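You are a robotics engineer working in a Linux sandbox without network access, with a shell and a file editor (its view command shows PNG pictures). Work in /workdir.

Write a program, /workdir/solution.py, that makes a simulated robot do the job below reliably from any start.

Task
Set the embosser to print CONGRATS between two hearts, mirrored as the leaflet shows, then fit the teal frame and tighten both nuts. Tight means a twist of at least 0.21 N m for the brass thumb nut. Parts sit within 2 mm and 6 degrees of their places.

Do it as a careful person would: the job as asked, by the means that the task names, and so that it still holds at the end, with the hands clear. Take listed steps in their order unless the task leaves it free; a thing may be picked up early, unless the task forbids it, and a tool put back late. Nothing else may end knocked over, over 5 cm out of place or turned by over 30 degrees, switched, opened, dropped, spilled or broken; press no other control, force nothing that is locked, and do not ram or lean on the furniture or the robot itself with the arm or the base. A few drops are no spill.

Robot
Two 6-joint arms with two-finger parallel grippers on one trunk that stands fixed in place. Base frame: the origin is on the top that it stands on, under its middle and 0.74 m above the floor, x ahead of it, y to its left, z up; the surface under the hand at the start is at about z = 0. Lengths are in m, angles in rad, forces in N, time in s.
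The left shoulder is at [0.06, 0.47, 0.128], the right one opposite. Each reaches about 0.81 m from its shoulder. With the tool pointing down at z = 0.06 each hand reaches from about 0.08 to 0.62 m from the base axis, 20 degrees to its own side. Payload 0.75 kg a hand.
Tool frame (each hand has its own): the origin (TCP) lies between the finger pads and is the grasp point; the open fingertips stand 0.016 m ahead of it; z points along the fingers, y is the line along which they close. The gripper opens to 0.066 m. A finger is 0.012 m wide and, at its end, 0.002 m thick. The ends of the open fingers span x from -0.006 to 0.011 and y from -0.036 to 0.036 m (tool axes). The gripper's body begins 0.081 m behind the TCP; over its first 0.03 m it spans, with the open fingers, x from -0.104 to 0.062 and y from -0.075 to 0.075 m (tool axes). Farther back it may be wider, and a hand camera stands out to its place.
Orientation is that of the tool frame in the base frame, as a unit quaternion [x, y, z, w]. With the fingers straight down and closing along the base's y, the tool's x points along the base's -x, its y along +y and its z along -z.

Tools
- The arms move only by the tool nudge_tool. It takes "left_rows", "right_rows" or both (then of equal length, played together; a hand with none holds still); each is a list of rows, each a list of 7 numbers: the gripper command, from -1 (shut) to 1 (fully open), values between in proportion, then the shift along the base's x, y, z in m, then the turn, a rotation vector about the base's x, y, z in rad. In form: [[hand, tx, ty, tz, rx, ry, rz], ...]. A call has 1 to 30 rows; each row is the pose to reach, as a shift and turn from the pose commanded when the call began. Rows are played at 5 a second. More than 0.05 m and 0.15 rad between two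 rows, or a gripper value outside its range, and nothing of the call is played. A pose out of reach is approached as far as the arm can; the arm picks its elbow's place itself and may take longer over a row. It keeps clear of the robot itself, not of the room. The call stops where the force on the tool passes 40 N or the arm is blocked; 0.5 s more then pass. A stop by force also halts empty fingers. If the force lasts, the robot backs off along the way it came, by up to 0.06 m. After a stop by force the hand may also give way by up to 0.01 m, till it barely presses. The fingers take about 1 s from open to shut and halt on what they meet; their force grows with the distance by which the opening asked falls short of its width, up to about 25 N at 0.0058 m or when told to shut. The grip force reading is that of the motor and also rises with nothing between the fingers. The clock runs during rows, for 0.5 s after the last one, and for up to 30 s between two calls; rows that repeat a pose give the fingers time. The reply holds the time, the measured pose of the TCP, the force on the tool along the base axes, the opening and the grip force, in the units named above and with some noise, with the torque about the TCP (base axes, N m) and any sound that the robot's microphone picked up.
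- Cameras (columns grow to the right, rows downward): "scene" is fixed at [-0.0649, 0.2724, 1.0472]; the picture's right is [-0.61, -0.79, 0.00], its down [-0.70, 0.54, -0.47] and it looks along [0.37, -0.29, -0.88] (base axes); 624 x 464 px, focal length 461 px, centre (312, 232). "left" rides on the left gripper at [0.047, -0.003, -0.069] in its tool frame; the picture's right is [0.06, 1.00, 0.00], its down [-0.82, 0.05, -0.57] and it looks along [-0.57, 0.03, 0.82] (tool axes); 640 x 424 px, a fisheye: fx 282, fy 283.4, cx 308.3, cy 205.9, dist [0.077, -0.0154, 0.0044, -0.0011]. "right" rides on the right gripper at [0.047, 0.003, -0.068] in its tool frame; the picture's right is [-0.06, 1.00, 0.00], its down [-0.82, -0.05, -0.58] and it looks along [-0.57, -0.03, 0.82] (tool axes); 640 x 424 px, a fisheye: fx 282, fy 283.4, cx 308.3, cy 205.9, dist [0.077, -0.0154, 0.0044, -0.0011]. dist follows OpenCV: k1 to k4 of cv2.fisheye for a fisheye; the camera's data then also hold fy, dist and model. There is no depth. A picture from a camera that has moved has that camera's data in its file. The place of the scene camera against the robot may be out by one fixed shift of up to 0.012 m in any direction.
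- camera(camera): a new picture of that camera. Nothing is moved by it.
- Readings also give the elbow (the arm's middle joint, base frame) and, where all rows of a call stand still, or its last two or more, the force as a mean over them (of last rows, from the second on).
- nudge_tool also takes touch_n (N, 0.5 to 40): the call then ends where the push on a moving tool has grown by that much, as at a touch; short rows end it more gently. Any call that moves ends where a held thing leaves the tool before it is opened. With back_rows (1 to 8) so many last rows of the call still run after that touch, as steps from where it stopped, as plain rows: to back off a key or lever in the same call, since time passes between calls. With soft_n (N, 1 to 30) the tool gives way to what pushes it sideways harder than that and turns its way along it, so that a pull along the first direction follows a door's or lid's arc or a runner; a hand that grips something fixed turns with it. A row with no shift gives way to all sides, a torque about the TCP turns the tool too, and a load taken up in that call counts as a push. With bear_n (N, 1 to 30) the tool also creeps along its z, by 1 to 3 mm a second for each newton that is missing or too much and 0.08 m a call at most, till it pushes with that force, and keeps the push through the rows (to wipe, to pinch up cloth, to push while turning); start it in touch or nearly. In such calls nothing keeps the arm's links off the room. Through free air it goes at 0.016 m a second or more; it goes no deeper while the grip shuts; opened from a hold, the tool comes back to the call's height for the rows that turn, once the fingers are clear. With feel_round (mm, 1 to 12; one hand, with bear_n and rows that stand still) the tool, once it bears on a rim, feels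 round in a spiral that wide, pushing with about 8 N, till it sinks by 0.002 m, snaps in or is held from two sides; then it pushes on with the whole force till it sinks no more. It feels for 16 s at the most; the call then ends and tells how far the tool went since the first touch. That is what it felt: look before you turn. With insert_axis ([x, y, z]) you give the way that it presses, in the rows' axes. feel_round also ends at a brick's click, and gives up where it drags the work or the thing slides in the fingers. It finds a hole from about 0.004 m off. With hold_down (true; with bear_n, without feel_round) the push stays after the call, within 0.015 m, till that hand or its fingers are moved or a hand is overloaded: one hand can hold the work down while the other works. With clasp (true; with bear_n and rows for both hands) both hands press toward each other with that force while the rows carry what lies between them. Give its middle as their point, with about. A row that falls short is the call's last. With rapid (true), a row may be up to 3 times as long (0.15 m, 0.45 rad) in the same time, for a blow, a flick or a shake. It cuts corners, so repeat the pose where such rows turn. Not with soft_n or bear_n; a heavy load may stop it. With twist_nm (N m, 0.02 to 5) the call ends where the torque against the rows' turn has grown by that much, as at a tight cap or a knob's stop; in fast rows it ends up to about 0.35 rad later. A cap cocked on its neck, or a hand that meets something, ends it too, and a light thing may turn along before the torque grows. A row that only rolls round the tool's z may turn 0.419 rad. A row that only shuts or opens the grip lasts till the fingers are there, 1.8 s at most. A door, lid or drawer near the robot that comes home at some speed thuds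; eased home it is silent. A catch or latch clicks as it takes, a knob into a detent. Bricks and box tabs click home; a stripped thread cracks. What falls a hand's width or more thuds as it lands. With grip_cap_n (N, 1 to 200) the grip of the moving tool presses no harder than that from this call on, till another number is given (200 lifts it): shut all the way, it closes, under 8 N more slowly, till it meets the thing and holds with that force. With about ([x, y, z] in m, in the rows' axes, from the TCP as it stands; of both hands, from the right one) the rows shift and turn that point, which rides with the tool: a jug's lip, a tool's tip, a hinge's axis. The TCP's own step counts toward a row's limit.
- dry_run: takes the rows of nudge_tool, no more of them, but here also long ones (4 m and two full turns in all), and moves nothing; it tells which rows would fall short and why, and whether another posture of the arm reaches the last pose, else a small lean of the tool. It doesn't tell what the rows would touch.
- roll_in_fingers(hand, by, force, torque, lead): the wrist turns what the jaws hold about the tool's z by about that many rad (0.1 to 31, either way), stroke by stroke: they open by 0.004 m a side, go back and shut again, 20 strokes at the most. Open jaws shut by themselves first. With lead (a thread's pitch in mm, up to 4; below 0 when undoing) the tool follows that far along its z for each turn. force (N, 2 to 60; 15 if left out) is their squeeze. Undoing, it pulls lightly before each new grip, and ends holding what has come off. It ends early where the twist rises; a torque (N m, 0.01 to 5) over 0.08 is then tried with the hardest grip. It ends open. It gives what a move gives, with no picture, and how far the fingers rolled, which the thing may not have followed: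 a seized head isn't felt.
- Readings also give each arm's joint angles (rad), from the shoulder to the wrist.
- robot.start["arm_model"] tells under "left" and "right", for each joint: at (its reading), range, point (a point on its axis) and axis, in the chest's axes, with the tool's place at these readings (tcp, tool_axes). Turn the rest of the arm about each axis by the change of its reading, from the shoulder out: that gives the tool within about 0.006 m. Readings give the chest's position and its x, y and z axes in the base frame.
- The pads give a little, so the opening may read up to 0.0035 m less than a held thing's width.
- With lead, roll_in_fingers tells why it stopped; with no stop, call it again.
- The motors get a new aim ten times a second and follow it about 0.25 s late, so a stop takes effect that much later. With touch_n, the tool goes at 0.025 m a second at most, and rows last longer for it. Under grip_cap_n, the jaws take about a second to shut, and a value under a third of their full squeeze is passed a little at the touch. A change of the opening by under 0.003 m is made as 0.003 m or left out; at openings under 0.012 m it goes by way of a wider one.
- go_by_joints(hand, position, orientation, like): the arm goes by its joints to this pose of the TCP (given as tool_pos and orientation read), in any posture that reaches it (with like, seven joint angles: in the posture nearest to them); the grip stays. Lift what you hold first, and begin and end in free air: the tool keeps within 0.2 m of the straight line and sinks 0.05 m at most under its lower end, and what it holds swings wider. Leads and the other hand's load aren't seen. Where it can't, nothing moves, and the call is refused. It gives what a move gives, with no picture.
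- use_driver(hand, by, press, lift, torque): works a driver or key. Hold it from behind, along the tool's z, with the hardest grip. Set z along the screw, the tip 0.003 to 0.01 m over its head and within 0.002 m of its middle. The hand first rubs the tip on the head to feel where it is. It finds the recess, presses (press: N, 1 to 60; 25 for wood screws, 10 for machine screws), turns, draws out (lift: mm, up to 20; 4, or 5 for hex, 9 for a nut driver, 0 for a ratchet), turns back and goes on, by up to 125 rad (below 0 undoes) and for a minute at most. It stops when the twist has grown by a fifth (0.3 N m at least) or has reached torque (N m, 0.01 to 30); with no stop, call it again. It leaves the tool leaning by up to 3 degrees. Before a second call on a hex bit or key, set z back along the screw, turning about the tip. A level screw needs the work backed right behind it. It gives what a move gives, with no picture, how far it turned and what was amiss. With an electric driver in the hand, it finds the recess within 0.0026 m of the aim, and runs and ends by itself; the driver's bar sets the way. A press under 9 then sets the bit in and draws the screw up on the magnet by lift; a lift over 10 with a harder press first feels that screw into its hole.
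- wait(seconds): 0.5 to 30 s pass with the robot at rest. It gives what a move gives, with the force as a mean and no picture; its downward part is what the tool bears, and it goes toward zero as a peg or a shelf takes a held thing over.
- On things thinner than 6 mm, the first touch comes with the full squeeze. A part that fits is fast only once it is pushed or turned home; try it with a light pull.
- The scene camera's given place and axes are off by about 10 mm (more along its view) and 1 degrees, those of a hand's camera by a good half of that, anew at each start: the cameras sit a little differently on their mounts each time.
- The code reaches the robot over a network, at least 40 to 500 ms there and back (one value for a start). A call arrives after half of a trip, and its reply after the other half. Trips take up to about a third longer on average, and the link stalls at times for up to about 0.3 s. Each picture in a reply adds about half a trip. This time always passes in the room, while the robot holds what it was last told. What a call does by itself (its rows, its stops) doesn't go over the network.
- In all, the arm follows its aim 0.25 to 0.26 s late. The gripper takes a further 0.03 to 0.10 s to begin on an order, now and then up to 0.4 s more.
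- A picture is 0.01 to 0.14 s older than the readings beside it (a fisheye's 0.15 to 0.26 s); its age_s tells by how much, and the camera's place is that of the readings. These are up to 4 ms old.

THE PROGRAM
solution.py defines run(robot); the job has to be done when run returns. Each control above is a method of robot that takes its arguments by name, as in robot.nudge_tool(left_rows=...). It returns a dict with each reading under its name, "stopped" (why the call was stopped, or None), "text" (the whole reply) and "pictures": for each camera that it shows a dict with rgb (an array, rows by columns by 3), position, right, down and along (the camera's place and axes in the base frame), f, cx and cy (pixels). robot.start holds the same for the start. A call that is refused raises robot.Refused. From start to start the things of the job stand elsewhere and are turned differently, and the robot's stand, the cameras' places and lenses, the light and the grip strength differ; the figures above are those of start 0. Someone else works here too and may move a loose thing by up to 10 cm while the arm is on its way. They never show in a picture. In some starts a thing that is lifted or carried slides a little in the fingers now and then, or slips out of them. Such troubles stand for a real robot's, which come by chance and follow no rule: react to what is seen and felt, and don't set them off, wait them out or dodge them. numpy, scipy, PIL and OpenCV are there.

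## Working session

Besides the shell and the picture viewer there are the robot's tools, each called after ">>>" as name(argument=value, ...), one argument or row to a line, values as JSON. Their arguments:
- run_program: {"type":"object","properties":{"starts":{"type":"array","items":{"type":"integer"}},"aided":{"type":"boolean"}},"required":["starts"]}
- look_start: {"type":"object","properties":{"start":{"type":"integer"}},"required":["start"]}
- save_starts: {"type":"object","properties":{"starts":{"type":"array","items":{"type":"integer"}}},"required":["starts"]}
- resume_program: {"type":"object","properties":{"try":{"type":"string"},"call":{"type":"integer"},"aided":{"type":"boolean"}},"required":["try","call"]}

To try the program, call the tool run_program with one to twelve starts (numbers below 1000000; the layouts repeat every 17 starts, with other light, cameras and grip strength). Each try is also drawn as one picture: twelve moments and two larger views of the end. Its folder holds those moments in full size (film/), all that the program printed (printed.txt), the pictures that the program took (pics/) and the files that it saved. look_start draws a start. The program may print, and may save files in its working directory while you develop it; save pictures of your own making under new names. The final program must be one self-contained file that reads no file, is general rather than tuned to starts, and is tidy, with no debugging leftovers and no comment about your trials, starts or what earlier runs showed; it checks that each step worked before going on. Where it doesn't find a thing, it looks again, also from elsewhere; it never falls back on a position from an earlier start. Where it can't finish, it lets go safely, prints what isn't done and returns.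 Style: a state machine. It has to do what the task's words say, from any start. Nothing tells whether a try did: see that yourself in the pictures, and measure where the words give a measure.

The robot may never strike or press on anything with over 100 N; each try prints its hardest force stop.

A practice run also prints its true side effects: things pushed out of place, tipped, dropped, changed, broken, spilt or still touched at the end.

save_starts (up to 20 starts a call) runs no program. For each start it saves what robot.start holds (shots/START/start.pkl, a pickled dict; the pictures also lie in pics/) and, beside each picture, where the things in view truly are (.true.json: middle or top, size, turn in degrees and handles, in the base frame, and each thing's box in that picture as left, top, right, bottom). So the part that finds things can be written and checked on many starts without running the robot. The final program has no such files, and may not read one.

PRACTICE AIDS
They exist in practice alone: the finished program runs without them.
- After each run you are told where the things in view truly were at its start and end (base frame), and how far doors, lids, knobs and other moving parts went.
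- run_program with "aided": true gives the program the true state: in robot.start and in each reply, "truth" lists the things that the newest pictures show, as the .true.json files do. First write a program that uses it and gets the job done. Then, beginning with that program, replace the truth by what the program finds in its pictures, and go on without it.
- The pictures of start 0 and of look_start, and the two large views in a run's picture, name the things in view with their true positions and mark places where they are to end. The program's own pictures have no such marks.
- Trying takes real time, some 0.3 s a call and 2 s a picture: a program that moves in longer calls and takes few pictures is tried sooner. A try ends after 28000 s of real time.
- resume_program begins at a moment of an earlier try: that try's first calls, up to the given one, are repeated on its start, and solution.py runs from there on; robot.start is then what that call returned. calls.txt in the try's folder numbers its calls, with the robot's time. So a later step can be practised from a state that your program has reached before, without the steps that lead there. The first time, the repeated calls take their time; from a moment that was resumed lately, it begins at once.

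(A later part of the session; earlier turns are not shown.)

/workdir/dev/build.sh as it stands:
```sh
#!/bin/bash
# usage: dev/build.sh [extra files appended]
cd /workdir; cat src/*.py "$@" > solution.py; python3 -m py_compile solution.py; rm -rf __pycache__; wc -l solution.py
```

```bash
cd /workdir; grep -n "seat tile [789]\|seat tile 10" runs/036_start89/trace.txt | head; awk '/seat tile 8/,/verify tile 10/' runs/036_start89/trace.txt | cut -c1-170 | head -130
```

```text
176:202 t=425 seat tile 7 (A) right
194:221 t=470 seat tile 8 (T) right
240:270 t=555 seat tile 9 (S) right
320:364 t=735 seat tile 10 (heart) right
221 t=470 seat tile 8 (T) right
   pic 223 right rail:122/125 frame:65/71 T:65/70 R:58/82 A:35/46 N:61/84 G:66/85 parts P[S]En♥n held [-0.   0.  -0.2 -0.3 14.3  3.8]
   turn 224 [ 0.7 -3.9 -2.5] got [ 0.4  0.5  0.4 -3.3 -2.4  4.2] at [-0.3  1.  12.1  2.  -4.8 -4.8]
   turn 225 [ 3.1 -1.9 -6. ] got [-0.4 -0.5  0.5  4.4 -2.5 -7.3] at [-1.1  0.6 12.2 -0.2 -0.5  0.4]
   turn 226 [19.4] got [-0.1 12.3  0.   3.6 -2.3 -1.8] at [-0.8 -0.4  6.3 -8.1 -7.3  0.8]
   turn 227 [10.7] got [ 0.2  2.  -0.1  0.3 -0.   0. ] at [-0.8 -0.7  5.4 -9.3 -8.7  0.9]
   turn 228 [-9.9] got [-0.2 -8.6 -1.5  0.1 -3.4 -0.1] at [-2.6  0.5 10.  -2.4  2.9  0.7]
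   pic 230 right rail:120/124 frame:64/69 T:66/70 R:53/80 A:43/56 N:61/88 G:55/85 parts P[S]En♥n held [ 0.1  0.  -0.3 -0.7 16.   4. ]
   turn 231 [-0.5 -4.8  2.7] got [  0.2  -0.8   0.    1.8 -10.4  -3.7] at [-1.9  0.5  9.3  3.   6.3  5.7]
   turn 232 [-2.8  5.6  6.9] got [-0.3  0.1 -0.5 -4.9  9.6  8.3] at [ 0.4  0.4  9.3  2.  -3.9 -0.9]
   turn 233 [ 2.6 -3.5 -1.9] got [-0.  -0.4 -0.4  3.2  2.6  0.7] at [ 0.4 -0.3  9.6 -1.5 -4.  -2.8]
   turn 234 [-0.5 -5.6 -2.7] got [-0.4  0.1 -0.  -3.4 -3.9  3.9] at [ 0.1  0.9  9.6  3.1 -2.3 -5.8]
   turn 235 [ 3.8 -1.7 -7.3] got [ 0.4  0.1 -1.1  2.9  2.  -9.1] at [-0.2  0.1  9.9  0.4 -1.7  2.6]
   turn 236 [14.6] got [-0.2  9.3  0.2  2.  -8.  -0.5] at [-1.   0.2  5.4 -1.9 -2.1  2.1]
   turn 237 [8.4] got [-0.4  0.5 -0.3  0.3  0.3 -0.2] at [-1.   0.3  5.2 -2.4 -2.3  1.8]
   turn 238 [-10.7] got [-0.8 -9.2 -2.1  1.9 -6.5 -1.8] at [-3.7  2.  10.3  5.3 14.   1.9]
   pic 240 right rail:119/122 frame:64/69 T:66/70 R:58/80 A:45/53 N:63/90 G:61/85 parts P[S]En♥n held [ 0.1  0.  -0.3 -1.  17.1  3.8]
   turn 241 [ 3.5 -6.  -3.6] got [-0.4 -0.4 -0.5  4.8  0.5 -5. ] at [ 0.5 -0.6  9.3 -2.   0.5  0.6]
   turn 242 [-0.5 -5.8  0.7] got [ 0.2  0.1 -1.2 -0.3 -2.5  0.1] at [-0.3 -0.2  9.7  0.1  3.4  0.7]
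   turn 243 [14.2] got [ 0.   8.7  0.1  0.4 -5.1 -0.1] at [-0.5 -0.2  5.5 -2.1  0.5  0.7]
   turn 244 [8.6] got [-0.4  0.3 -0.3 -1.5 -2.2  0.1] at [-0.7  0.6  5.4  0.2  1.6  0.7]
   turn 245 [-10.4] got [-0.4 -1.5 -2.2 -0.8 -0.7 -0.1] at [-1.5  1.4  6.7  3.1  5.   0.6]
   pic 247 right rail:116/120 frame:63/68 T:66/70 R:54/79 A:40/55 N:61/90 G:52/85! parts P[S]En♥n held [ 0.1  0.  -0.4 -1.2 18.   3.6]
   turn 248 [-0.6 -6.9 -4.6] got [ 0.  -0.8 -2.9  1.4 -1.6 -4.3] at [-0.3  0.2  9.8 -1.  -2.1 -1. ]
   turn 249 [-2.  -1.7 -0.3] got [-0.   0.5 -0.9  3.8 -4.4 -0.1] at [-1.8  0.2  9.9 -1.6  3.9 -2.5]
   turn 250 [-5.8  3.9 -0.3] got [-0.  -0.8  0.2 -6.4  1.7 -0.2] at [-0.8  1.1 10.2  3.  -0.   0.1]
   turn 251 [15.2] got [-0.3  9.9 -0.6 -1.6 -3.4  0.1] at [-0.4  1.5  5.6  1.3 -5.8  0.3]
   turn 252 [8.8] got [ 0.4  4.5 -6.9 -0.2  7.1  0.2] at [-0.8  1.5  5.4 -0.9 -9.9  0.6]
   turn 253 [-10.3] got [ 0.  -6.8 -0.5  0.4 -0.1 -1.3] at [-1.6  1.9  8.8  2.7 -3.2  1.6]
   pic 255 right rail:121/123 frame:62/69 T:65/70 R:55/81 A:47/58 N:62/90 G:55/85 parts P[S]En♥n held [ 0.   0.  -0.4 -1.  18.2  3.7]
   turn 256 [12.9] got [ 0.6  7.8  0.6 -0.  -1.  -0.4] at [-0.3 -0.7  5.2 -5.  -5.5 -0.2]
   turn 257 [8.2] got [-0.1  4.9 -0.4 -2.3  0.4  0.3] at [  0.4  -0.5   3.   -5.7 -10.7   0.3]
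257 t=528 release tile 8 (T) right
   turn 258 [6.5] got [-0.5  2.2  0.2 -0.4 -3.5 -0.2] at [ 0.2  0.1  1.9 -4.7 -9.9  0.1]
260 t=533 verify tile 8 (T) right
   pic 261 right rail:146/149 frame:82/94 T:97/105 R:79/89 A:82/89 N:64/91 G:76/87 parts P[S]En♥n
   done True [-0.2  0.2  0.1 -1.3  5.1  3.2]
261 t=533 choose tile 8 (T) right
   grip right [165.9 -69.   -0.5] direct True cost 0.3 open 0.038 q [1.3, 0.37, 1.77, 0.02, 1.0, 0.75] cpu 0.2
261 t=533 approach tile 9 (S) right
   pic 264 right rail:73/91 frame:46/46 parts P[S]En♥n
264 t=541 grasp tile 9 (S) right
   opening 0.0178
268 t=549 choose tile 9 (S) right
268 t=549 carry tile 9 (S) right
   pic 270 right rail:124/125 frame:68/72 R:77/89 S:72/78 A:23/28 G:64/86 parts PEn♥n held [ 1.1 -0.1  0.2 -1.8 -3.5 -0.7]
270 t=555 seat tile 9 (S) right
   pic 272 right rail:113/118 frame:55/62 T:41/43 R:64/84 S:71/78 A:66/84 G:63/86 parts PEn♥n held [ 0.9 -0.1 -0.  -2.4 -5.7  0.3]
   turn 273 [-2.5 -3.  -0.8] got [-0.2  0.4  1.4 -1.5  2.3  0.1] at [-0.4  0.3 11.5  4.7  8.8 -1.4]
   turn 274 [-0.5 -6.9 -1.3] got [-0.  -0.1 -1.2  3.9 -8.6  0.6] at [ 2.  -0.1 11.9  3.1 -1.6 -3.4]
   turn 275 [-4.3  3.1 -2. ] got [-0.1 -0.3 -0.8 -3.   7.7 -3.1] at [ 0.4 -0.  12.2  3.8  5.5  0.7]
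   turn 276 [-1.1 -3.6  1. ] got [ 0.  -0.6  0.1 -4.3 -4.  -0. ] at [ 0.8 -1.3 12.5 -1.9  3.5  2.1]
   turn 277 [3.1 0.4 1. ] got [-0.2  0.3 -0.9  7.9 -7.9 -0.6] at [ 3.4 -0.9 12.6  0.4 -7.5 -0.1]
   turn 278 [-4.2  9.4  1.2] got [ 0.2  0.2 -0.8 -3.   5.7 -0.1] at [ 2.2 -0.9 12.7  0.5 -1.7  1.2]
   turn 279 [-1.6  4.7  1.6] got [-0.   0.2 -0.3 -2.   0.  -2.1] at [ 2.  -1.3 12.7 -1.3 -0.8  3.9]
   turn 280 [0.5 5.  3.7] got [-0.2 -0.3  0.2 -2.8  1.9  0.3] at [ 1.3 -1.7 12.8 -2.7  2.   4.3]
   turn 281 [3.7 2.9 3. ] got [-0.2 -0.5  0.5  2.9  4.9  6. ] at [ 0.5 -0.7 12.9  2.   4.9 -2.9]
   turn 282 [20.2] got [ 0.4 16.3 -0.6 -2.5  2.2 -0.7] at [-1.4  0.1  5.   8.7 21.6 -0.8]
   turn 283 [7.9] got [ 0.1  0.5 -0.2  0.5 -0.3  1.2] at [-1.3  0.2  4.8  9.  21.3 -2.1]
   turn 284 [-10.6] got [-0.1 -9.6 -1.6 -0.1  1.9 -1.3] at [-0.3 -0.5 10.   4.4 13.2 -1. ]
   pic 286 right rail:112/118 frame:56/62 T:49/52 R:65/84 S:74/78 A:59/84 G:62/86 parts PEn♥n held [ 0.9 -0.1 -0.  -1.9 -4.8  0.7]
   turn 287 [-0.3 -3.5 -3.1] got [-0.1 -0.8  0.2  0.5 -0.6 -0.1] at [-0.   0.1  9.3  1.1 -1.1 -3.3]
   turn 288 [-0.6 -3.1 -3.1] got [-0.2 -0.1 -2.  -0.3 -0.4 -0. ] at [ 0.6 -0.4  9.9 -0.4 -3.2 -3.4]
   turn 289 [14.1] got [ 0.1  7.9  0.5  0.  -8.5  0. ] at [ 1.4 -0.7  5.9 -0.4 -3.4 -3.2]
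   turn 290 [9.1] got [-0.1  1.   0.1 -1.1  0.9 -0.5] at [ 1.  -0.8  5.4 -0.3 -1.2 -2.5]
   turn 291 [-10.] got [-0.4 -5.9 -0.9  0.4  0.3  0.4] at [ 1.7 -1.4  8.6 -3.2 -7.1 -3.5]
   pic 293 right rail:115/118 frame:55/62 T:42/48 R:66/84 S:74/78 A:57/77 G:64/86 parts PEn♥n held [ 0.9 -0.1 -0.  -1.6 -3.8  0.8]
   turn 294 [-0.2 -6.   1.7] got [ 0.1  0.3 -5.1 -0.4  0.2  0.1] at [ 0.8 -0.7 10.8 -0.7 -2.7  1.6]
   turn 295 [15.8] got [ 0.4 10.7 -0.4  0.8 -6.3  0. ] at [ 1.4 -0.6  5.6  1.9  0.2  1.8]
   turn 296 [8.5] got [-0.6  1.3 -0.9  1.1  2.9 -0.4] at [ 0.9 -0.4  5.2  4.4  2.6  1.3]
   turn 297 [-10.2] got [-0.1 -8.2 -2.1  0.7 -4.8 -0.1] at [  3.3  -1.6  10.   -2.5 -11.1   1. ]
   pic 299 right rail:109/116 frame:56/62 T:45/51 R:59/83 S:73/78 A:61/77 G:60/75 parts PEn♥n held [ 0.9 -0.1  0.  -1.7 -3.2  0.7]
   turn 300 [ 4.3 -0.5 -4.5] got [ 0.2 -0.2 -0.3  2.9  1.9 -5. ] at [ 0.4 -0.  10.   4.1 -1.3  1.1]
   turn 301 [14.3] got [-0.3 10.2 -0.3  2.8 -3.3  0.6] at [ 0.4  0.5  5.   9.6  3.1 -0.8]
   turn 302 [7.5] got [-0.4  0.2  0.2  0.4 -1.6 -0.2] at [ 0.6  0.3  4.8  9.4  1.9 -1. ]
   turn 303 [-10.9] got [-0.4 -6.7  0.1  3.  -0.1 -0.6] at [ 1.4  0.3  8.2  8.5 -5.3 -1.9]
   pic 305 right rail:112/118 frame:55/62 T:46/51 R:70/84 S:71/77 A:56/77 G:62/84 parts PEn♥n held [ 0.9 -0.1  0.1 -1.4 -3.   0.9]
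   turn 306 [-1.7 -2.5 -2.5] got [ 0.2 -0.8  0.6 -6.7 -0.1  3.4] at [-1.  -0.9  9.4 -1.1  0.7 -4. ]
   turn 307 [ 4.5 -3.  -5.5] got [ 0.4 -0.1 -1.2  6.5  4.1 -4.8] at [-0.7  0.7  9.8  5.5  0.2 -1. ]
   turn 308 [-2.8 -5.6 -0.1] got [ -0.4  -0.6   0.4  -0.9 -11.2  -1.8] at [ 1.2 -0.9 10.  -0.8 -9.3  0.7]
   turn 309 [-1.1  5.1  1.1] got [-0.1 -0.3  0.2  1.3  0.7 -0.2] at [ 1.2 -0.6 10.1  0.5 -9.4  0.4]
   turn 310 [-2.3  4.2  1.2] got [-0.4  0.2 -0.7  1.2  3.7 -1. ] at [ 0.7 -0.2 10.2  3.  -7.2  0.6]
   turn 311 [14.9] got [ 0.2  7.   0.9  1.9 -4.9  1. ] at [ 1.   0.2  6.5  6.  -5.5 -0.9]
   turn 312 [10.6] got [-0.1  3.5 -0.  -1.3  1.5  0.1] at [ 0.2  0.3  4.8  7.4 -0.6 -0.7]
   turn 313 [-11.] got [-0.1 -9.6 -1.4 -1.5  2.8 -0.4] at [ 0.8 -0.5 10.   2.1 -7.2  0.1]
   pic 315 right rail:114/118 frame:55/62 T:43/49 R:69/83 S:71/78 A:56/77 G:63/75 parts PEn♥n held [ 0.9 -0.1  0.1 -1.  -3.2  0.8]
   turn 316 [ 4.1 -3.4 -3.1] got [ 0.2  0.1 -0.8  5.7 -2.  -5.9] at [ 1.4 -0.3 10.3  1.8 -9.2  2.4]
   turn 317 [15.] got [-0.4 10.  -0.  -0.6 -1.1 -0.1] at [ 0.6 -0.2  5.3  5.7 -1.3  2.4]
   turn 318 [8.] got [-0.5  1.  -0.2 -1.3 -0.1 -0. ] at [ 0.3 -0.6  4.9  5.  -0.1  2.4]
   turn 319 [-11.] got [ 0.2 -8.7 -0.7 -2.1 -0.5 -0.8] at [ 1.3 -1.5  9.4 -1.6 -7.8  4. ]
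   pic 321 right rail:114/118 frame:56/62 T:43/48 R:66/83 S:68/77 A:61/77 G:67/82 parts PEn♥n held [ 1.  -0.1  0.1 -0.9 -3.   0.7]
   turn 322 [ 5.7  0.6 -0.2] got [ 0.9 -0.9  0.2  1.8 -1.2 -0.5] at [ 0.7 -0.2 10.7 -1.4 -4.2  2.5]
   turn 323 [1.8 1.6 1.9] got [-0.1 -0.6  0.8  2.5 -3.2  4.9] at [ 1.4 -0.1 10.8 -0.8 -8.  -3.4]
   turn 324 [-0.6  3.9 -3.1] got [-0.   0.1  0.4  1.3 12.  -4.8] at [-0.9  1.6 10.6  6.3  2.2  1. ]
   turn 325 [-1.8 -8.5  1.7] got [-0.3  0.6 -1.4  1.  -3.9 -3.2] at [ 0.3  1.  10.7  4.8 -2.5  3.6]
   turn 326 [-2.2 -2.8  4.3] got [-0.1 -0.7  0.3 -1.5 -2.1  6. ] at [ 0.5  0.4 11.   2.4 -4.  -2.1]
   turn 327 [16.4] got [-0.  10.6  1.5  0.3 -1.8 -0.1] at [-0.5  1.1  5.3  7.6  4.7 -2.1]
   turn 328 [8.2] got [ 0.5  2.3 -1.4 -0.8 -1.2  0.3] at [-0.1  0.9  4.6  6.8  4.8 -1.7]
   turn 329 [-11.4] got [-0.7 -6.9 -0.4 -0.5  0.8 -0.2] at [ 0.3  0.2  8.2  3.1 -0.7 -2. ]
   pic 331 right rail:114/119 frame:56/62 T:46/51 R:71/84 S:71/77 A:54/77 G:64/84 parts PEn♥n held [ 0.9 -0.1  0.1 -0.8 -3.1  0.6]
   turn 332 [-5.1 -4.  -0.5] got [-0.2 -0.5 -0.8 -5.4 -4.1 -0.5] at [ 0.4 -1.4 10.1 -4.7 -3.1 -0.1]
   turn 333 [14.7] got [ 0.1 10.1  0.6  1.2  2.5 -0.1] at [-1.  -0.2  4.9  2.7  7.8 -0.2]
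   turn 334 [7.4] got [-0.1  3.  -0.  -0.1 -1.7 -0.1] at [-1.  -0.3  3.5  3.3  9.  -0.3]
334 t=651 release tile 9 (S) right
   turn 335 [7.2] got [ 0.1  1.4 -0.2 -0.2 -3.6  0.1] at [-0.3 -0.6  2.8  2.   6.9 -0.2]
337 t=656 verify tile 9 (S) right
   pic 338 right rail:150/152 frame:79/94 T:80/82 R:75/86 S:107/117 A:74/87 G:72/86 parts PEn♥n
   done True [ 0.2 -0.5  0.   1.9 -2.9  3.4]
338 t=656 choose tile 9 (S) right
   grip left [303.8 118.3  -0. ] direct False cost 14.0 open 0.038 q [1.08, 0.45, 1.65, -0.28, 1.11, 2.06] cpu 1.0
338 t=656 approach tile 10 (heart) right
   pic 343 left rail:10/10! frame:30/32 parts PEn[♥]n
343 t=676 grasp tile 10 (heart) left
   opening 0.0178
346 t=684 choose tile 10 (heart) left
346 t=684 relay tile 10 (heart) left
   pic 348 left rail:62/70 frame:63/83 S:82/117 ♥:51/60 parts PEnn held [ 2.1  0.2 -0.1 -0.1  4.8 -0.2]
352 t=696 choose tile 10 (heart) left
   grip right [214.9  55.2   0. ] direct True cost 0.4 open 0.038 q [1.28, 0.78, 1.03, 0.02, 1.33, -2.7] cpu 0.1
352 t=696 approach tile 10 (heart) left
   pic 357 right rail:74/78 frame:42/42 S:110/122 parts PEn[♥]n
357 t=714 grasp tile 10 (heart) right
   opening 0.0178
361 t=723 choose tile 10 (heart) right
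361 t=723 carry tile 10 (heart) right
   pic 364 right rail:131/132 frame:52/57 T:45/49 R:67/85 A:65/84 ♥:51/59 parts PEnn held [-0.5  0.   0.   0.3 18.   2.4]
364 t=735 seat tile 10 (heart) right
   pic 366 right rail:119/127 frame:41/47 T:72/78 R:55/78 S:47/54 A:60/77 ♥:48/59 parts PEnn held [-0.4  0.1 -0.1  1.  18.7  4. ]
   turn 367 [-0.3 -3.5 -1.2] got [ 0.2  0.6  0.7 -0.2 -3.1  0.1] at [-0.6  0.2 10.8  3.7 -2.3 -1.1]
   turn 368 [15.4] got [-0.5 10.8  0.   3.8 -3.8 -0.8] at [-0.6 -0.5  5.3 -2.8 -6.6 -1.9]
```

```bash
cd /workdir; awk '/tighten the right/,/choose the right/' runs/036_start98/trace.txt | grep -v "   pic" | cut -c1-170; cat src/h_steps.py src/g_plan.py
```

```text
390 t=851 tighten the right nut right
   stroke 395 0.6 0.4 False [ 1.2  0.1 19.4] h -0.11
   stroke 400 0.6 0.4 False [ 2.6  0.2 19.7] h -0.10
   stroke 404 0.6 0.4 False [ 1.7  0.4 20.7] h -0.15
   stroke 409 0.6 0.4 False [ 2.  -0.5 20.5] h -0.08
   stroke 414 0.6 0.4 False [ 2.4  0.7 19.9] h -0.16
   stroke 419 0.6 0.4 False [ 1.7 -1.2 19.3] h -0.11
   stroke 424 0.6 0.4 False [ 2.2 -0.9 20.4] h -0.12
   stroke 429 0.6 0.28 False [ 1.7 -0.7 19.3] h -0.08
   stroke 434 0.6 0.28 False [ 1.8 -1.  19.8] h -0.12
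   stroke 439 0.6 0.26 False [ 2.   0.8 20.3] h -0.16
   stroke 444 0.6 0.26 False [ 1.5 -0.7 19.5] h -0.08
   stroke 450 0.6 0.26 False [ 2.  -0.6 20.3] h -0.10
   stroke 455 0.6 0.24 False [ 2.2 -1.2 19.2] h -0.10
   stroke 460 0.6 0.24 True [ 1.5 -1.3 19.4] h -0.10
461 t=1034 choose the right nut right


# ---------------------------------------------------------------- the steps, and how to grip for them

HOVER = 45 * MM
TURNING_OPENING = 38 * MM
THREAD_PITCH = 1 * MM


class Step:
    """One part to be fitted.

    homes: the poses on the rail that count; mouth: how far above its home it begins to engage;
    key points: those that have to be within the slack of their places by then;
    catch: how far into the mouth it is surely engaged; rest: the height to which it then slides by itself.
    """

    def __init__(self, name, kind, homes, mouth, key_points, slack, catch=2.2 * MM, rest=0.0):
        self.name, self.kind, self.homes = name, kind, homes
        self.mouth, self.key_points, self.slack = mouth, np.array(key_points), slack
        self.catch, self.rest = catch, rest
        self.home = self.part = None
        self.may_be_home = self.verified = self.screwed = self.done = False
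        self.tries = 0

    def is_home(self, part, raised=0.0):
        """Whether a part that rides on the rail is in its place, or at most so much above it."""
        off = inv(self.home) @ part.local
        heights = apply(off, np.c_[self.key_points, np.zeros(len(self.key_points))])[:, 2]
        square = self.kind == "nut" or abs(yaw_of(off)) < 6 * DEG
        return square and np.linalg.norm(off[:2, 3]) < 2.3 * MM and heights.max() < 1.25 * raised + 2.2 * MM


def name_of(kind):
    return "heart" if kind == "♥" else kind


def list_steps():
    half_turns = [np.eye(4), flat(0, 0, math.pi)]
    steps = [Step(f"tile {index + 1} ({name_of(letter)})", letter,
                  [pocket(index) @ turn for turn in half_turns[:1 + (letter in SAME_UPSIDE_DOWN)]],
                  RAIL_TOP - POCKET_FLOOR, mm(*itertools.product((-9, 9), (-14, 14))), 0.5 * MM)
             for index, letter in enumerate(WORD)]
    steps.append(Step("the frame", "frame", [shift(z=RAIL_TOP) @ turn for turn in half_turns],
                      STUD_TOP - RAIL_TOP, mm((-143, 0), (143, 0)), 0.55 * MM))
    for side, x in (("right", STUD_X), ("left", -STUD_X)):
        steps.append(Step(f"the {side} nut", "nut",
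                          [flat(x, 0, turn, RAIL_TOP + FRAME_HEIGHT) for turn in np.arange(12) * 30 * DEG],
                          STUD_TOP - RAIL_TOP - FRAME_HEIGHT, mm((0, 0)), 0.5 * MM, 3 * MM, NUT_REST))
    return steps


class Jaws:
    """How a kind of part is gripped: its width, the openings to come with, where the pads go, from which sides,
    and how far the tool may lean if the part is to be fitted with that grip."""

    def __init__(self, width, openings, height, offset, turns, fitting_lean=0):
        self.width, self.openings = width * MM, mm(*openings)
        self.height, self.offset = height * MM, offset * MM
        self.turns, self.fitting_lean = np.array(turns) * DEG, fitting_lean * DEG

    def holds(self, leans):
        """The poses of the tool in the part's axes, each with its lean about the line that the fingers close on."""
        for lean, turn in itertools.product(leans, self.turns):
            yield flat(0, 0, turn, self.height + abs(lean) * 6 * MM) @ pose(rot(Y_AXIS * lean)) @ \
                shift(self.offset, 0, 12 * MM) @ DOWN, lean


TILE_JAWS = Jaws(18.5, (38, 32, 27), 15, 2.5, (0, 90, 180, 270))
JAWS = {"frame": Jaws(44, (58, 52), 6.5, 2.5, (0, 180)), "nut": Jaws(28, (46, 40, 35), 10, 0, range(0, 360, 20), 15)}


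class Grip:
    def __init__(self, arm, q, hold, opening, direct, cost):
        self.arm, self.q, self.hold, self.opening, self.direct, self.cost = arm, q, hold, opening, direct, cost


def strain(q):
    """A cost for a nearly straight elbow, a tightly folded one, and a wrist that is rolled nearly to its stop."""
    return 12 * max(0.85 - q[2], 0) + 60 * max(SAFE_FOLD - fold_margin(q), 0) + 3 * max(abs(q[5]) - 2.8, 0)


def best_home(scene, step, arm, hold):
    """The cost of fitting a part that is held so, and the home to take it to; None if the arm cannot.
    The camera should look along the rail: over its empty pockets, or from its end."""
    options = []
    for home in step.homes:
        q = arm.solve(scene.rail.pose() @ shift(z=step.mouth + 4 * MM) @ home @ hold)
        heading = yaw_of(home @ hold @ DOWN)
        if q is not None and (step.kind == "nut" or abs(math.sin(heading)) < 0.3):
            wanted = math.pi if step.kind == "nut" and home[0, 3] > 0 else 0
            options.append((strain(q) + abs(wrap(heading - wanted)), home))
    return min(options, key=lambda option: option[0], default=None)


def plan_grip(scene, step, T, but, leans=(0, 12, -12, 23, -23, 34, -34, 42, -42), shun=()):
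    """The best grip on a part that stands at T. A direct one takes it home; any other takes it to a better place."""
    jaws, best = JAWS.get(step.kind, TILE_JAWS), None
    for arm in scene.arms:
        room = Room(scene, arm, but, alone=True)
        for hold, lean in jaws.holds(np.array(leans) * DEG):
            may_finish = abs(lean) <= jaws.fitting_lean
            if best and best.cost < 8 * abs(lean) + (0 if may_finish else 12):
                break
            q = arm.solve(T @ hold, roll_slack=0.13)
            if q is None:
                continue
            finish = best_home(scene, step, arm, hold) if may_finish else None
            cost = strain(q) + 8 * abs(lean) + (finish[0] if finish else 12)
            cost += 0.15 * abs(q[5] - arm.q[5]) + sum(
                15 for tool in shun if np.linalg.norm(gap(tool, arm.tool_at(q)) * [1, 1, 1, 0.02, 0.02, 0.02]) < 0.008)
            if best and cost > best.cost:
                continue
            descent = np.linspace(room.lifted(q, HOVER), q, 4)
            if not arm.can_pass(descent):
                continue
            for rank, opening in enumerate(jaws.openings):
                clearance = room.clearance([arm.tool_at(joints) for joints in descent], opening)
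                total = cost + 0.6 * rank + 0.5 * max(7 - clearance / MM, 0) + 4 * max(2.5 - clearance / MM, 0)
                if clearance > 0 and (best is None or total < best.cost):
                    best = Grip(arm, q, hold, opening, finish is not None, total)
    return best


def plan_relay(scene, step, arm, part):
    """A free place on the table where the arm can set the part down, and from which a direct grip takes it home."""
    room, hold = Room(scene, arm, [part]), inv(part.local)
    opening = JAWS.get(step.kind, TILE_JAWS).openings[1]
    spots = np.array([(x, y, 0.005) for x in np.arange(0.14, 0.5, 0.015) for y in np.arange(-0.35, 0.12, 0.015)])
    spots = spots[np.linalg.norm((spots - arm.shoulder)[:, :2], axis=1) < 0.66]
    costs = np.linalg.norm(spots - part.position(), axis=1) + 10 * np.maximum(0.05 - room.distances(spots), 0)
    for other in scene.arms:
        costs += 4 * np.maximum(np.linalg.norm((spots - other.shoulder)[:, :2], axis=1) - 0.55, 0)
    found = []
    for spot in spots[np.argsort(costs)[:240:3]]:
        for turn in np.array([0, 45, -45, 90, -90, 135, -135, 180]) * DEG:
            T = flat(*spot[:2], yaw_of(part.pose()) + turn)
            q = arm.solve(T @ hold)
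            if q is None or strain(q) > 2 or room.clearance([T @ hold, shift(z=HOVER) @ T @ hold], opening) < 8 * MM:
                continue
            grip = plan_grip(scene, step, T, [part], leans=(0, 12, -12))
            if grip and grip.direct:
                found.append((grip.cost + strain(q) + 0.2 * abs(turn), T))
                if found[-1][0] < 2 or len(found) > 12:
                    return min(found, key=lambda entry: entry[0])[1]
    return min(found, key=lambda entry: entry[0])[1] if found else None


def on_nut(nut, lean, heading=0.0):
    """The pose of the tool that turns a nut: on its axis, with the fingertips just under its knurl."""
    return shift(*nut.position() + 12 * MM * UP) @ lean @ flat(0, 0, heading, 8.3 * MM) @ DOWN


def plan_strokes(scene, arm, nut, lean):
    """The joints at which the strokes on a nut begin, and how far each may turn; None if the arm cannot.
    The camera should begin by looking along the rail."""
    room, q = Room(scene, arm, [nut, scene.frame], alone=True), arm.solve(on_nut(nut, lean), roll_slack=1)
    if q is None or q[2] < 0.6:
        return None
    rolls = np.arange(-2.9, 2.95, 0.1)
    starts = [np.r_[q[:5], roll * arm.roll_way[5]] for roll in rolls]
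    tools = [arm.tool_at(joints) for joints in starts]
    clear = [room.clearance([T, shift(z=0.02) @ T], TURNING_OPENING) > 4 * MM for T in tools]
    outward = unit(nut.position() - scene.rail.position())
    for count in (30, 20, 12, 6):
        options = [first for first in range(len(rolls) - count) if all(clear[first:first + count + 1])]
        if options:
            return starts[max(options, key=lambda first: tools[first][:3, 0] @ outward)], count * 0.1
    return None


# ---------------------------------------------------------------- keeping clear

PAGE = pose(rot(X_AXIS * (math.pi / 2 - PAGE_LEAN + 0.05)))
SOLID = {
    "rail": [(np.eye(4), mm(-162, -28, 0), mm(162, 28, 20))] +
            [(np.eye(4), mm(x - 4, -4, 0), mm(x + 4, 4, 42)) for x in (-143, 143)],
    "frame": [(np.eye(4), mm(-160, -22, 0), mm(160, 22, 10))],
    "nut": [(flat(0, 0, turn), mm(-13, -8, 0), mm(13, 8, 18)) for turn in np.arange(4) * math.pi / 4],
    # with the leaflet go the wall behind it and the leaflets of the next workplaces
    "leaflet": [(PAGE, mm(a, -30, -150), mm(b, 315, 0)) for a, b in ((-213, 213), (420, 950), (-950, -420))] +
               [(np.eye(4), mm(-1200, 185, 0), mm(1200, 500, 900))],
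}
TILE_SOLID = [(np.eye(4), mm(-8.8, -9.5, 0), mm(8.8, 9.5, 26)), (np.eye(4), *TILE_BOXES[1])]
HAND_SOLID = [(np.eye(4), mm(-104, -75, -260), mm(62, 75, -81)), (np.eye(4), mm(-25, -60, -81), mm(62, 60, -40)),
              (np.eye(4), mm(-21, -45, -40), mm(19, 45, 16))]


def hand_points(opening):
    """Points on the skin of the fingers, the camera and the gripper's body, in the tool frame."""
    points = [np.linspace(hull, np.roll(hull, 1, 0), 7).reshape(-1, 3) for hull in finger_hulls(opening)]
    for xs, ys, zs in (((35, 62), (-15, 15), (-55,)), ((-35, 0, 35), range(-75, 76, 25), (-81, -115)),
                       ((-104, -70, 62), (-35, 0, 35), (-81, -115)), ((-50, 50), (-50, 50), (-160, -210))):
        points.append(mm(*itertools.product(xs, ys, zs)))
    return np.vstack(points)


def leaning(towards, angle):
    """The turn that leans a downward tool so that it points that far towards a level direction."""
    return pose(rot(np.cross(unit([*towards[:2], 0]), UP) * angle))


class Room:
    """The boxes that a hand, and what it holds, has to keep clear of. Alone: the other hand will be out of the way."""

    def __init__(self, scene, arm, but=(), alone=False):
        boxes = [(np.eye(4), mm(-48, -48, 0), mm(48, 48, 95)), (np.eye(4), mm(-45, -30, 0), mm(25, 45, 600))]
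        for other in scene.arms:
            for turn in (0, math.pi / 4):
                base = flat(*other.shoulder[:2], turn)
                boxes += [(base, mm(-95, -40, 0), mm(95, 40, 20)), (base, mm(-40, -95, 0), mm(40, 95, 20)),
                          (base, mm(-45, -45, 0), mm(45, 45, 200))]
            if other is not arm and not alone:
                boxes += moved_boxes(HAND_SOLID, other.pose())
        held = [thing for thing in scene.things() if thing.carrier is arm]
        for thing in scene.things():
            if thing not in held and thing not in but:
                boxes += moved_boxes(SOLID.get(thing.kind, TILE_SOLID), thing.pose())
        boxes += scene.clutter
        self.arm = arm
        self.back = np.array([inv(B) for B, _, _ in boxes])
        self.middle = np.array([(lo + hi) / 2 for _, lo, hi in boxes])
        self.half = np.array([(hi - lo) / 2 for _, lo, hi in boxes])
        self.load = np.zeros((0, 3))
        for thing in held:
            for box in moved_boxes(SOLID.get(thing.kind, TILE_SOLID), thing.local):
                ends = corners(box)
                self.load = np.vstack([self.load, *np.linspace(ends[:4], ends[4:], 40 if thing is scene.frame else 2)])

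    def distances(self, points):
        local = np.einsum("bij,nj->bni", self.back[:, :3, :3], points) + self.back[:, None, :3, 3]
        beyond = np.abs(local - self.middle[:, None]) - self.half[:, None]
        return (np.linalg.norm(np.maximum(beyond, 0), axis=2) + np.minimum(beyond.max(2), 0)).min(0)

    def clearance(self, poses, opening, floor=-0.02):
        """The least distance of the hand and its load from the boxes, and from a level floor."""
        skin = np.vstack([hand_points(opening), self.load])
        return min(min(self.distances(points).min(), points[:, 2].min() - floor)
                   for points in (apply(T, skin) for T in poses))

    def lifted(self, q, rise, pull=0.0):
        """The joints with the tool raised, and drawn towards the shoulder. A tightly folded arm
        lifts away from the shoulder; at full stretch the shoulder alone lifts."""
        T = self.arm.tool_at(q)
        way = (T[:3, 3] - self.arm.shoulder) * (1, 1, 0)
        pull = min(pull, max(np.linalg.norm(way) - 0.22, 0))
        for push in rise * np.array([0, 0.35, 0.7]):
            raised = self.arm.solve(shift(*(rise * UP + (push - pull) * unit(way))) @ T, q, 0.2)
            if raised is not None and fold_margin(raised) > SAFE_FOLD:
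                break
        if raised is None:
            turn = np.array([0, rise / np.linalg.norm(way), 0, 0, 0, 0])
            raised = max(q + turn, q - turn, key=lambda joints: self.arm.tool_at(joints)[2, 3])
        return raised

    def route(self, goal, opening):
        """Legs from where the arm is to the goal: the lowest way that stays well clear."""
        arm, best = self.arm, None
        ends = [arm.tool_at(q) for q in (arm.q, goal)]

        def least_room(path):
            around = self.clearance([arm.tool_at(q) for q in path], opening, LETTER_TOP)
            return min(around, min(map(fold_margin, path)) / 8)

        enough = min(0.012, least_room([arm.q, goal]) - 0.001)
        lowest = min(T[2, 3] for T in ends)
        for level, pull in itertools.product(lowest + np.array([0, 0.02, 0.045, 0.08, 0.13, 0.2]), (0, 0.07, 0.15)):
            up, over = [self.lifted(q, max(level - T[2, 3], 0), pull) for q, T in zip((arm.q, goal), ends)]
            stations = [arm.q, up, over, goal]
            clearance = least_room([q for a, b in zip(stations, stations[1:])
                                    for q in np.linspace(a, b, 2 + int(np.abs(b - a) @ [25, 25, 20, 10, 10, 5]))[1:]])
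            if best is None or clearance > best[0] + 0.002:
                best = clearance, stations
            if clearance >= enough:
                break
        stations = best[1]
        return [list(np.linspace(a, b, 5)[1:]) for a, b in zip(stations, stations[1:]) if np.abs(b - a).max() > 1e-4]

    def vantage(self, target, distance, yaws):
        """Joints at which the camera sees the target above the fingertips, as nearly from above as can be."""
        arm = self.arm
        sight = unit([-math.sin(12 * DEG), 0, math.cos(12 * DEG)])
        for farther, lean, yaw in itertools.product((1, 1.2, 1.45), np.arange(0, 41, 10) * DEG, yaws):
            T = leaning(target - arm.shoulder, lean) @ flat(0, 0, yaw) @ DOWN @ pose(rot(Y_AXIS * 8 * DEG))
            T[:3, 3] = target - T[:3, :3] @ (arm.camera.local[:3, 3] + sight * distance * farther)
            q = arm.solve(T)
            if q is not None and np.linalg.norm((T[:3, 3] - arm.shoulder)[:2]) > 0.16 and \
                    fold_margin(q) > SAFE_FOLD and self.clearance([T], FULL_OPENING) > 0.025:
                return q
        return None
```

```bash
cd /workdir; ls runs | wc -l; grep -l "held thing left" runs/*/printed.txt runs/*/trace.txt 2>/dev/null; for f in $(grep -l "held thing left" runs/*/trace.txt); do echo $f; grep -B2 "held thing left" $f | cut -c1-140; done; ls runs | tail -60 | tr '\n' ' '
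```

```text
110
runs/010_start2/printed.txt
runs/012_start0/printed.txt
runs/013_start0/printed.txt
runs/015_start0/printed.txt
runs/023_start10/printed.txt
runs/023_start3/printed.txt
runs/023_start4/printed.txt
runs/023_start5/printed.txt
runs/023_start7/printed.txt
runs/027_start2/printed.txt
runs/036_start101/printed.txt
runs/023_start10/trace.txt
runs/023_start3/trace.txt
runs/023_start4/trace.txt
runs/023_start5/trace.txt
runs/023_start7/trace.txt
runs/027_start2/trace.txt
runs/036_start101/trace.txt
runs/023_start10/trace.txt
   pic 496 left rail:7/8! frame:37/44 S:42/44 T:30/32 ♥:41/45 nut:36/65! parts EP
   stroke 496 3.0 0.1 False [ 0.9 -1.  20.9] h 3.69 yaw 204.0 0.042 [0.347, -0.173] -86.0
   STOP stopped in row 11 (left hand): the held thing left the tool; the commanded pose is now the measured 
runs/023_start3/trace.txt
   pic 591 left rail:20/20! frame:30/35 ♥:16/34! S:13/21! nut:35/63! parts EP
   stroke 591 3.0 0.1 False [ 0.5  0.1 19.9] h 5.04 yaw 249.0 0.043 [0.399, -0.121] -88.0
   STOP stopped in row 11 (left hand): the held thing left the tool; the commanded pose is now the measured 
--
   pic 674 left rail:16/16! frame:51/59 ♥:32/66! S:36/64! T:31/53! nut:34/67! parts EP
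   stroke 674 3.0 0.1 False [-1.  -1.2 18.6] h 3.29 yaw 204.0 0.039 [0.384, -0.107] -82.0
   STOP stopped in row 9 (left hand): the held thing left the tool; the commanded pose is now the measured o
--
682 t=1441 run_down the left nut left
   pic 685 left rail:31/57! frame:56/61 ♥:38/66! S:36/64! T:29/50! nut:46/66 parts EP
   STOP stopped in row 11 (left hand): the held thing left the tool; the commanded pose is now the measured 
runs/023_start4/trace.txt
   turn 340 [ 3.  -5.4 -3. ] got [-0.7 -0.   1.1  2.5 -4.8 -4.8] at [ 0.1  0.4 24.9  5.   3.6  1.3]
   turn 341 [ 2.  -2.   0.5] got [ 0.7 -0.  -0.7  2.1 -2.2 -0. ] at [-0.9  0.2 25.1  5.   7.1  1.2]
   STOP stopped in row 5 (right hand): the held thing left the tool; the commanded pose is now the measured 
runs/023_start5/trace.txt
   pic 526 right rail:21/21! frame:13/20! nut:11/64! parts EP
   stroke 526 3.0 0.1 False [ 0.8 -0.8 18.8] h 3.33 yaw 146.0 0.041 [0.331, -0.215] 93.0
   STOP stopped in row 7 (right hand): the held thing left the tool; the commanded pose is now the measured 
runs/023_start7/trace.txt
   pic 411 right rail:82/123 frame:74/85 ♥:29/69! C:25/68! nut:19/68! parts En[P]
   stroke 411 0.6 0.4 False [ 0.8  0.2 19.9] h 0.52 yaw 56.0 0.039 [0.356, -0.203] -86.0
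   STOP stopped in row 24 (right hand): the held thing left the tool; the commanded pose is now the measured
runs/027_start2/trace.txt
   pic 547 right rail:11/12 frame:4/11! nut:56/66 parts EP
   stroke 547 3.0 0.1 False [ 0.3  0.  19. ] h 2.96 yaw 137.0 0.039 [0.394, -0.16] -99.0
   STOP stopped in row 12 (right hand): the held thing left the tool; the commanded pose is now the measured
runs/036_start101/trace.txt
319 t=759 choose the right nut right
319 t=759 carry the right nut right
   STOP stopped in row 17 (right hand): the held thing left the tool; the commanded pose is now the measured
025_start12 025_start14 025_start5 025_start8 026_start2 027_start2 028_start2 029_start4 030_start4 031_start13 031_start14 031_start15 031_start16 031_start34 031_start36 031_start37 031_start38 031_start40 031_start41 031_start42 031_start44 032_start0 033_start51 033_start52 033_start55 033_start56 033_start58 033_start60 033_start61 033_start62 033_start63 033_start65 033_start66 033_start67 034_start0 034_start51 035_start68 035_start69 035_start71 035_start72 035_start73 035_start74 035_start76 035_start77 035_start79 035_start81 035_start82 035_start84 036_start100 036_start101 036_start85 036_start87 036_start88 036_start89 036_start92 036_start94 036_start95 036_start96 036_start97 036_start98 
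```

```bash
cd /workdir; dev/build.sh dev/rec.py; wc -l solution.py
```

```text
2237 solution.py
2237 solution.py
```

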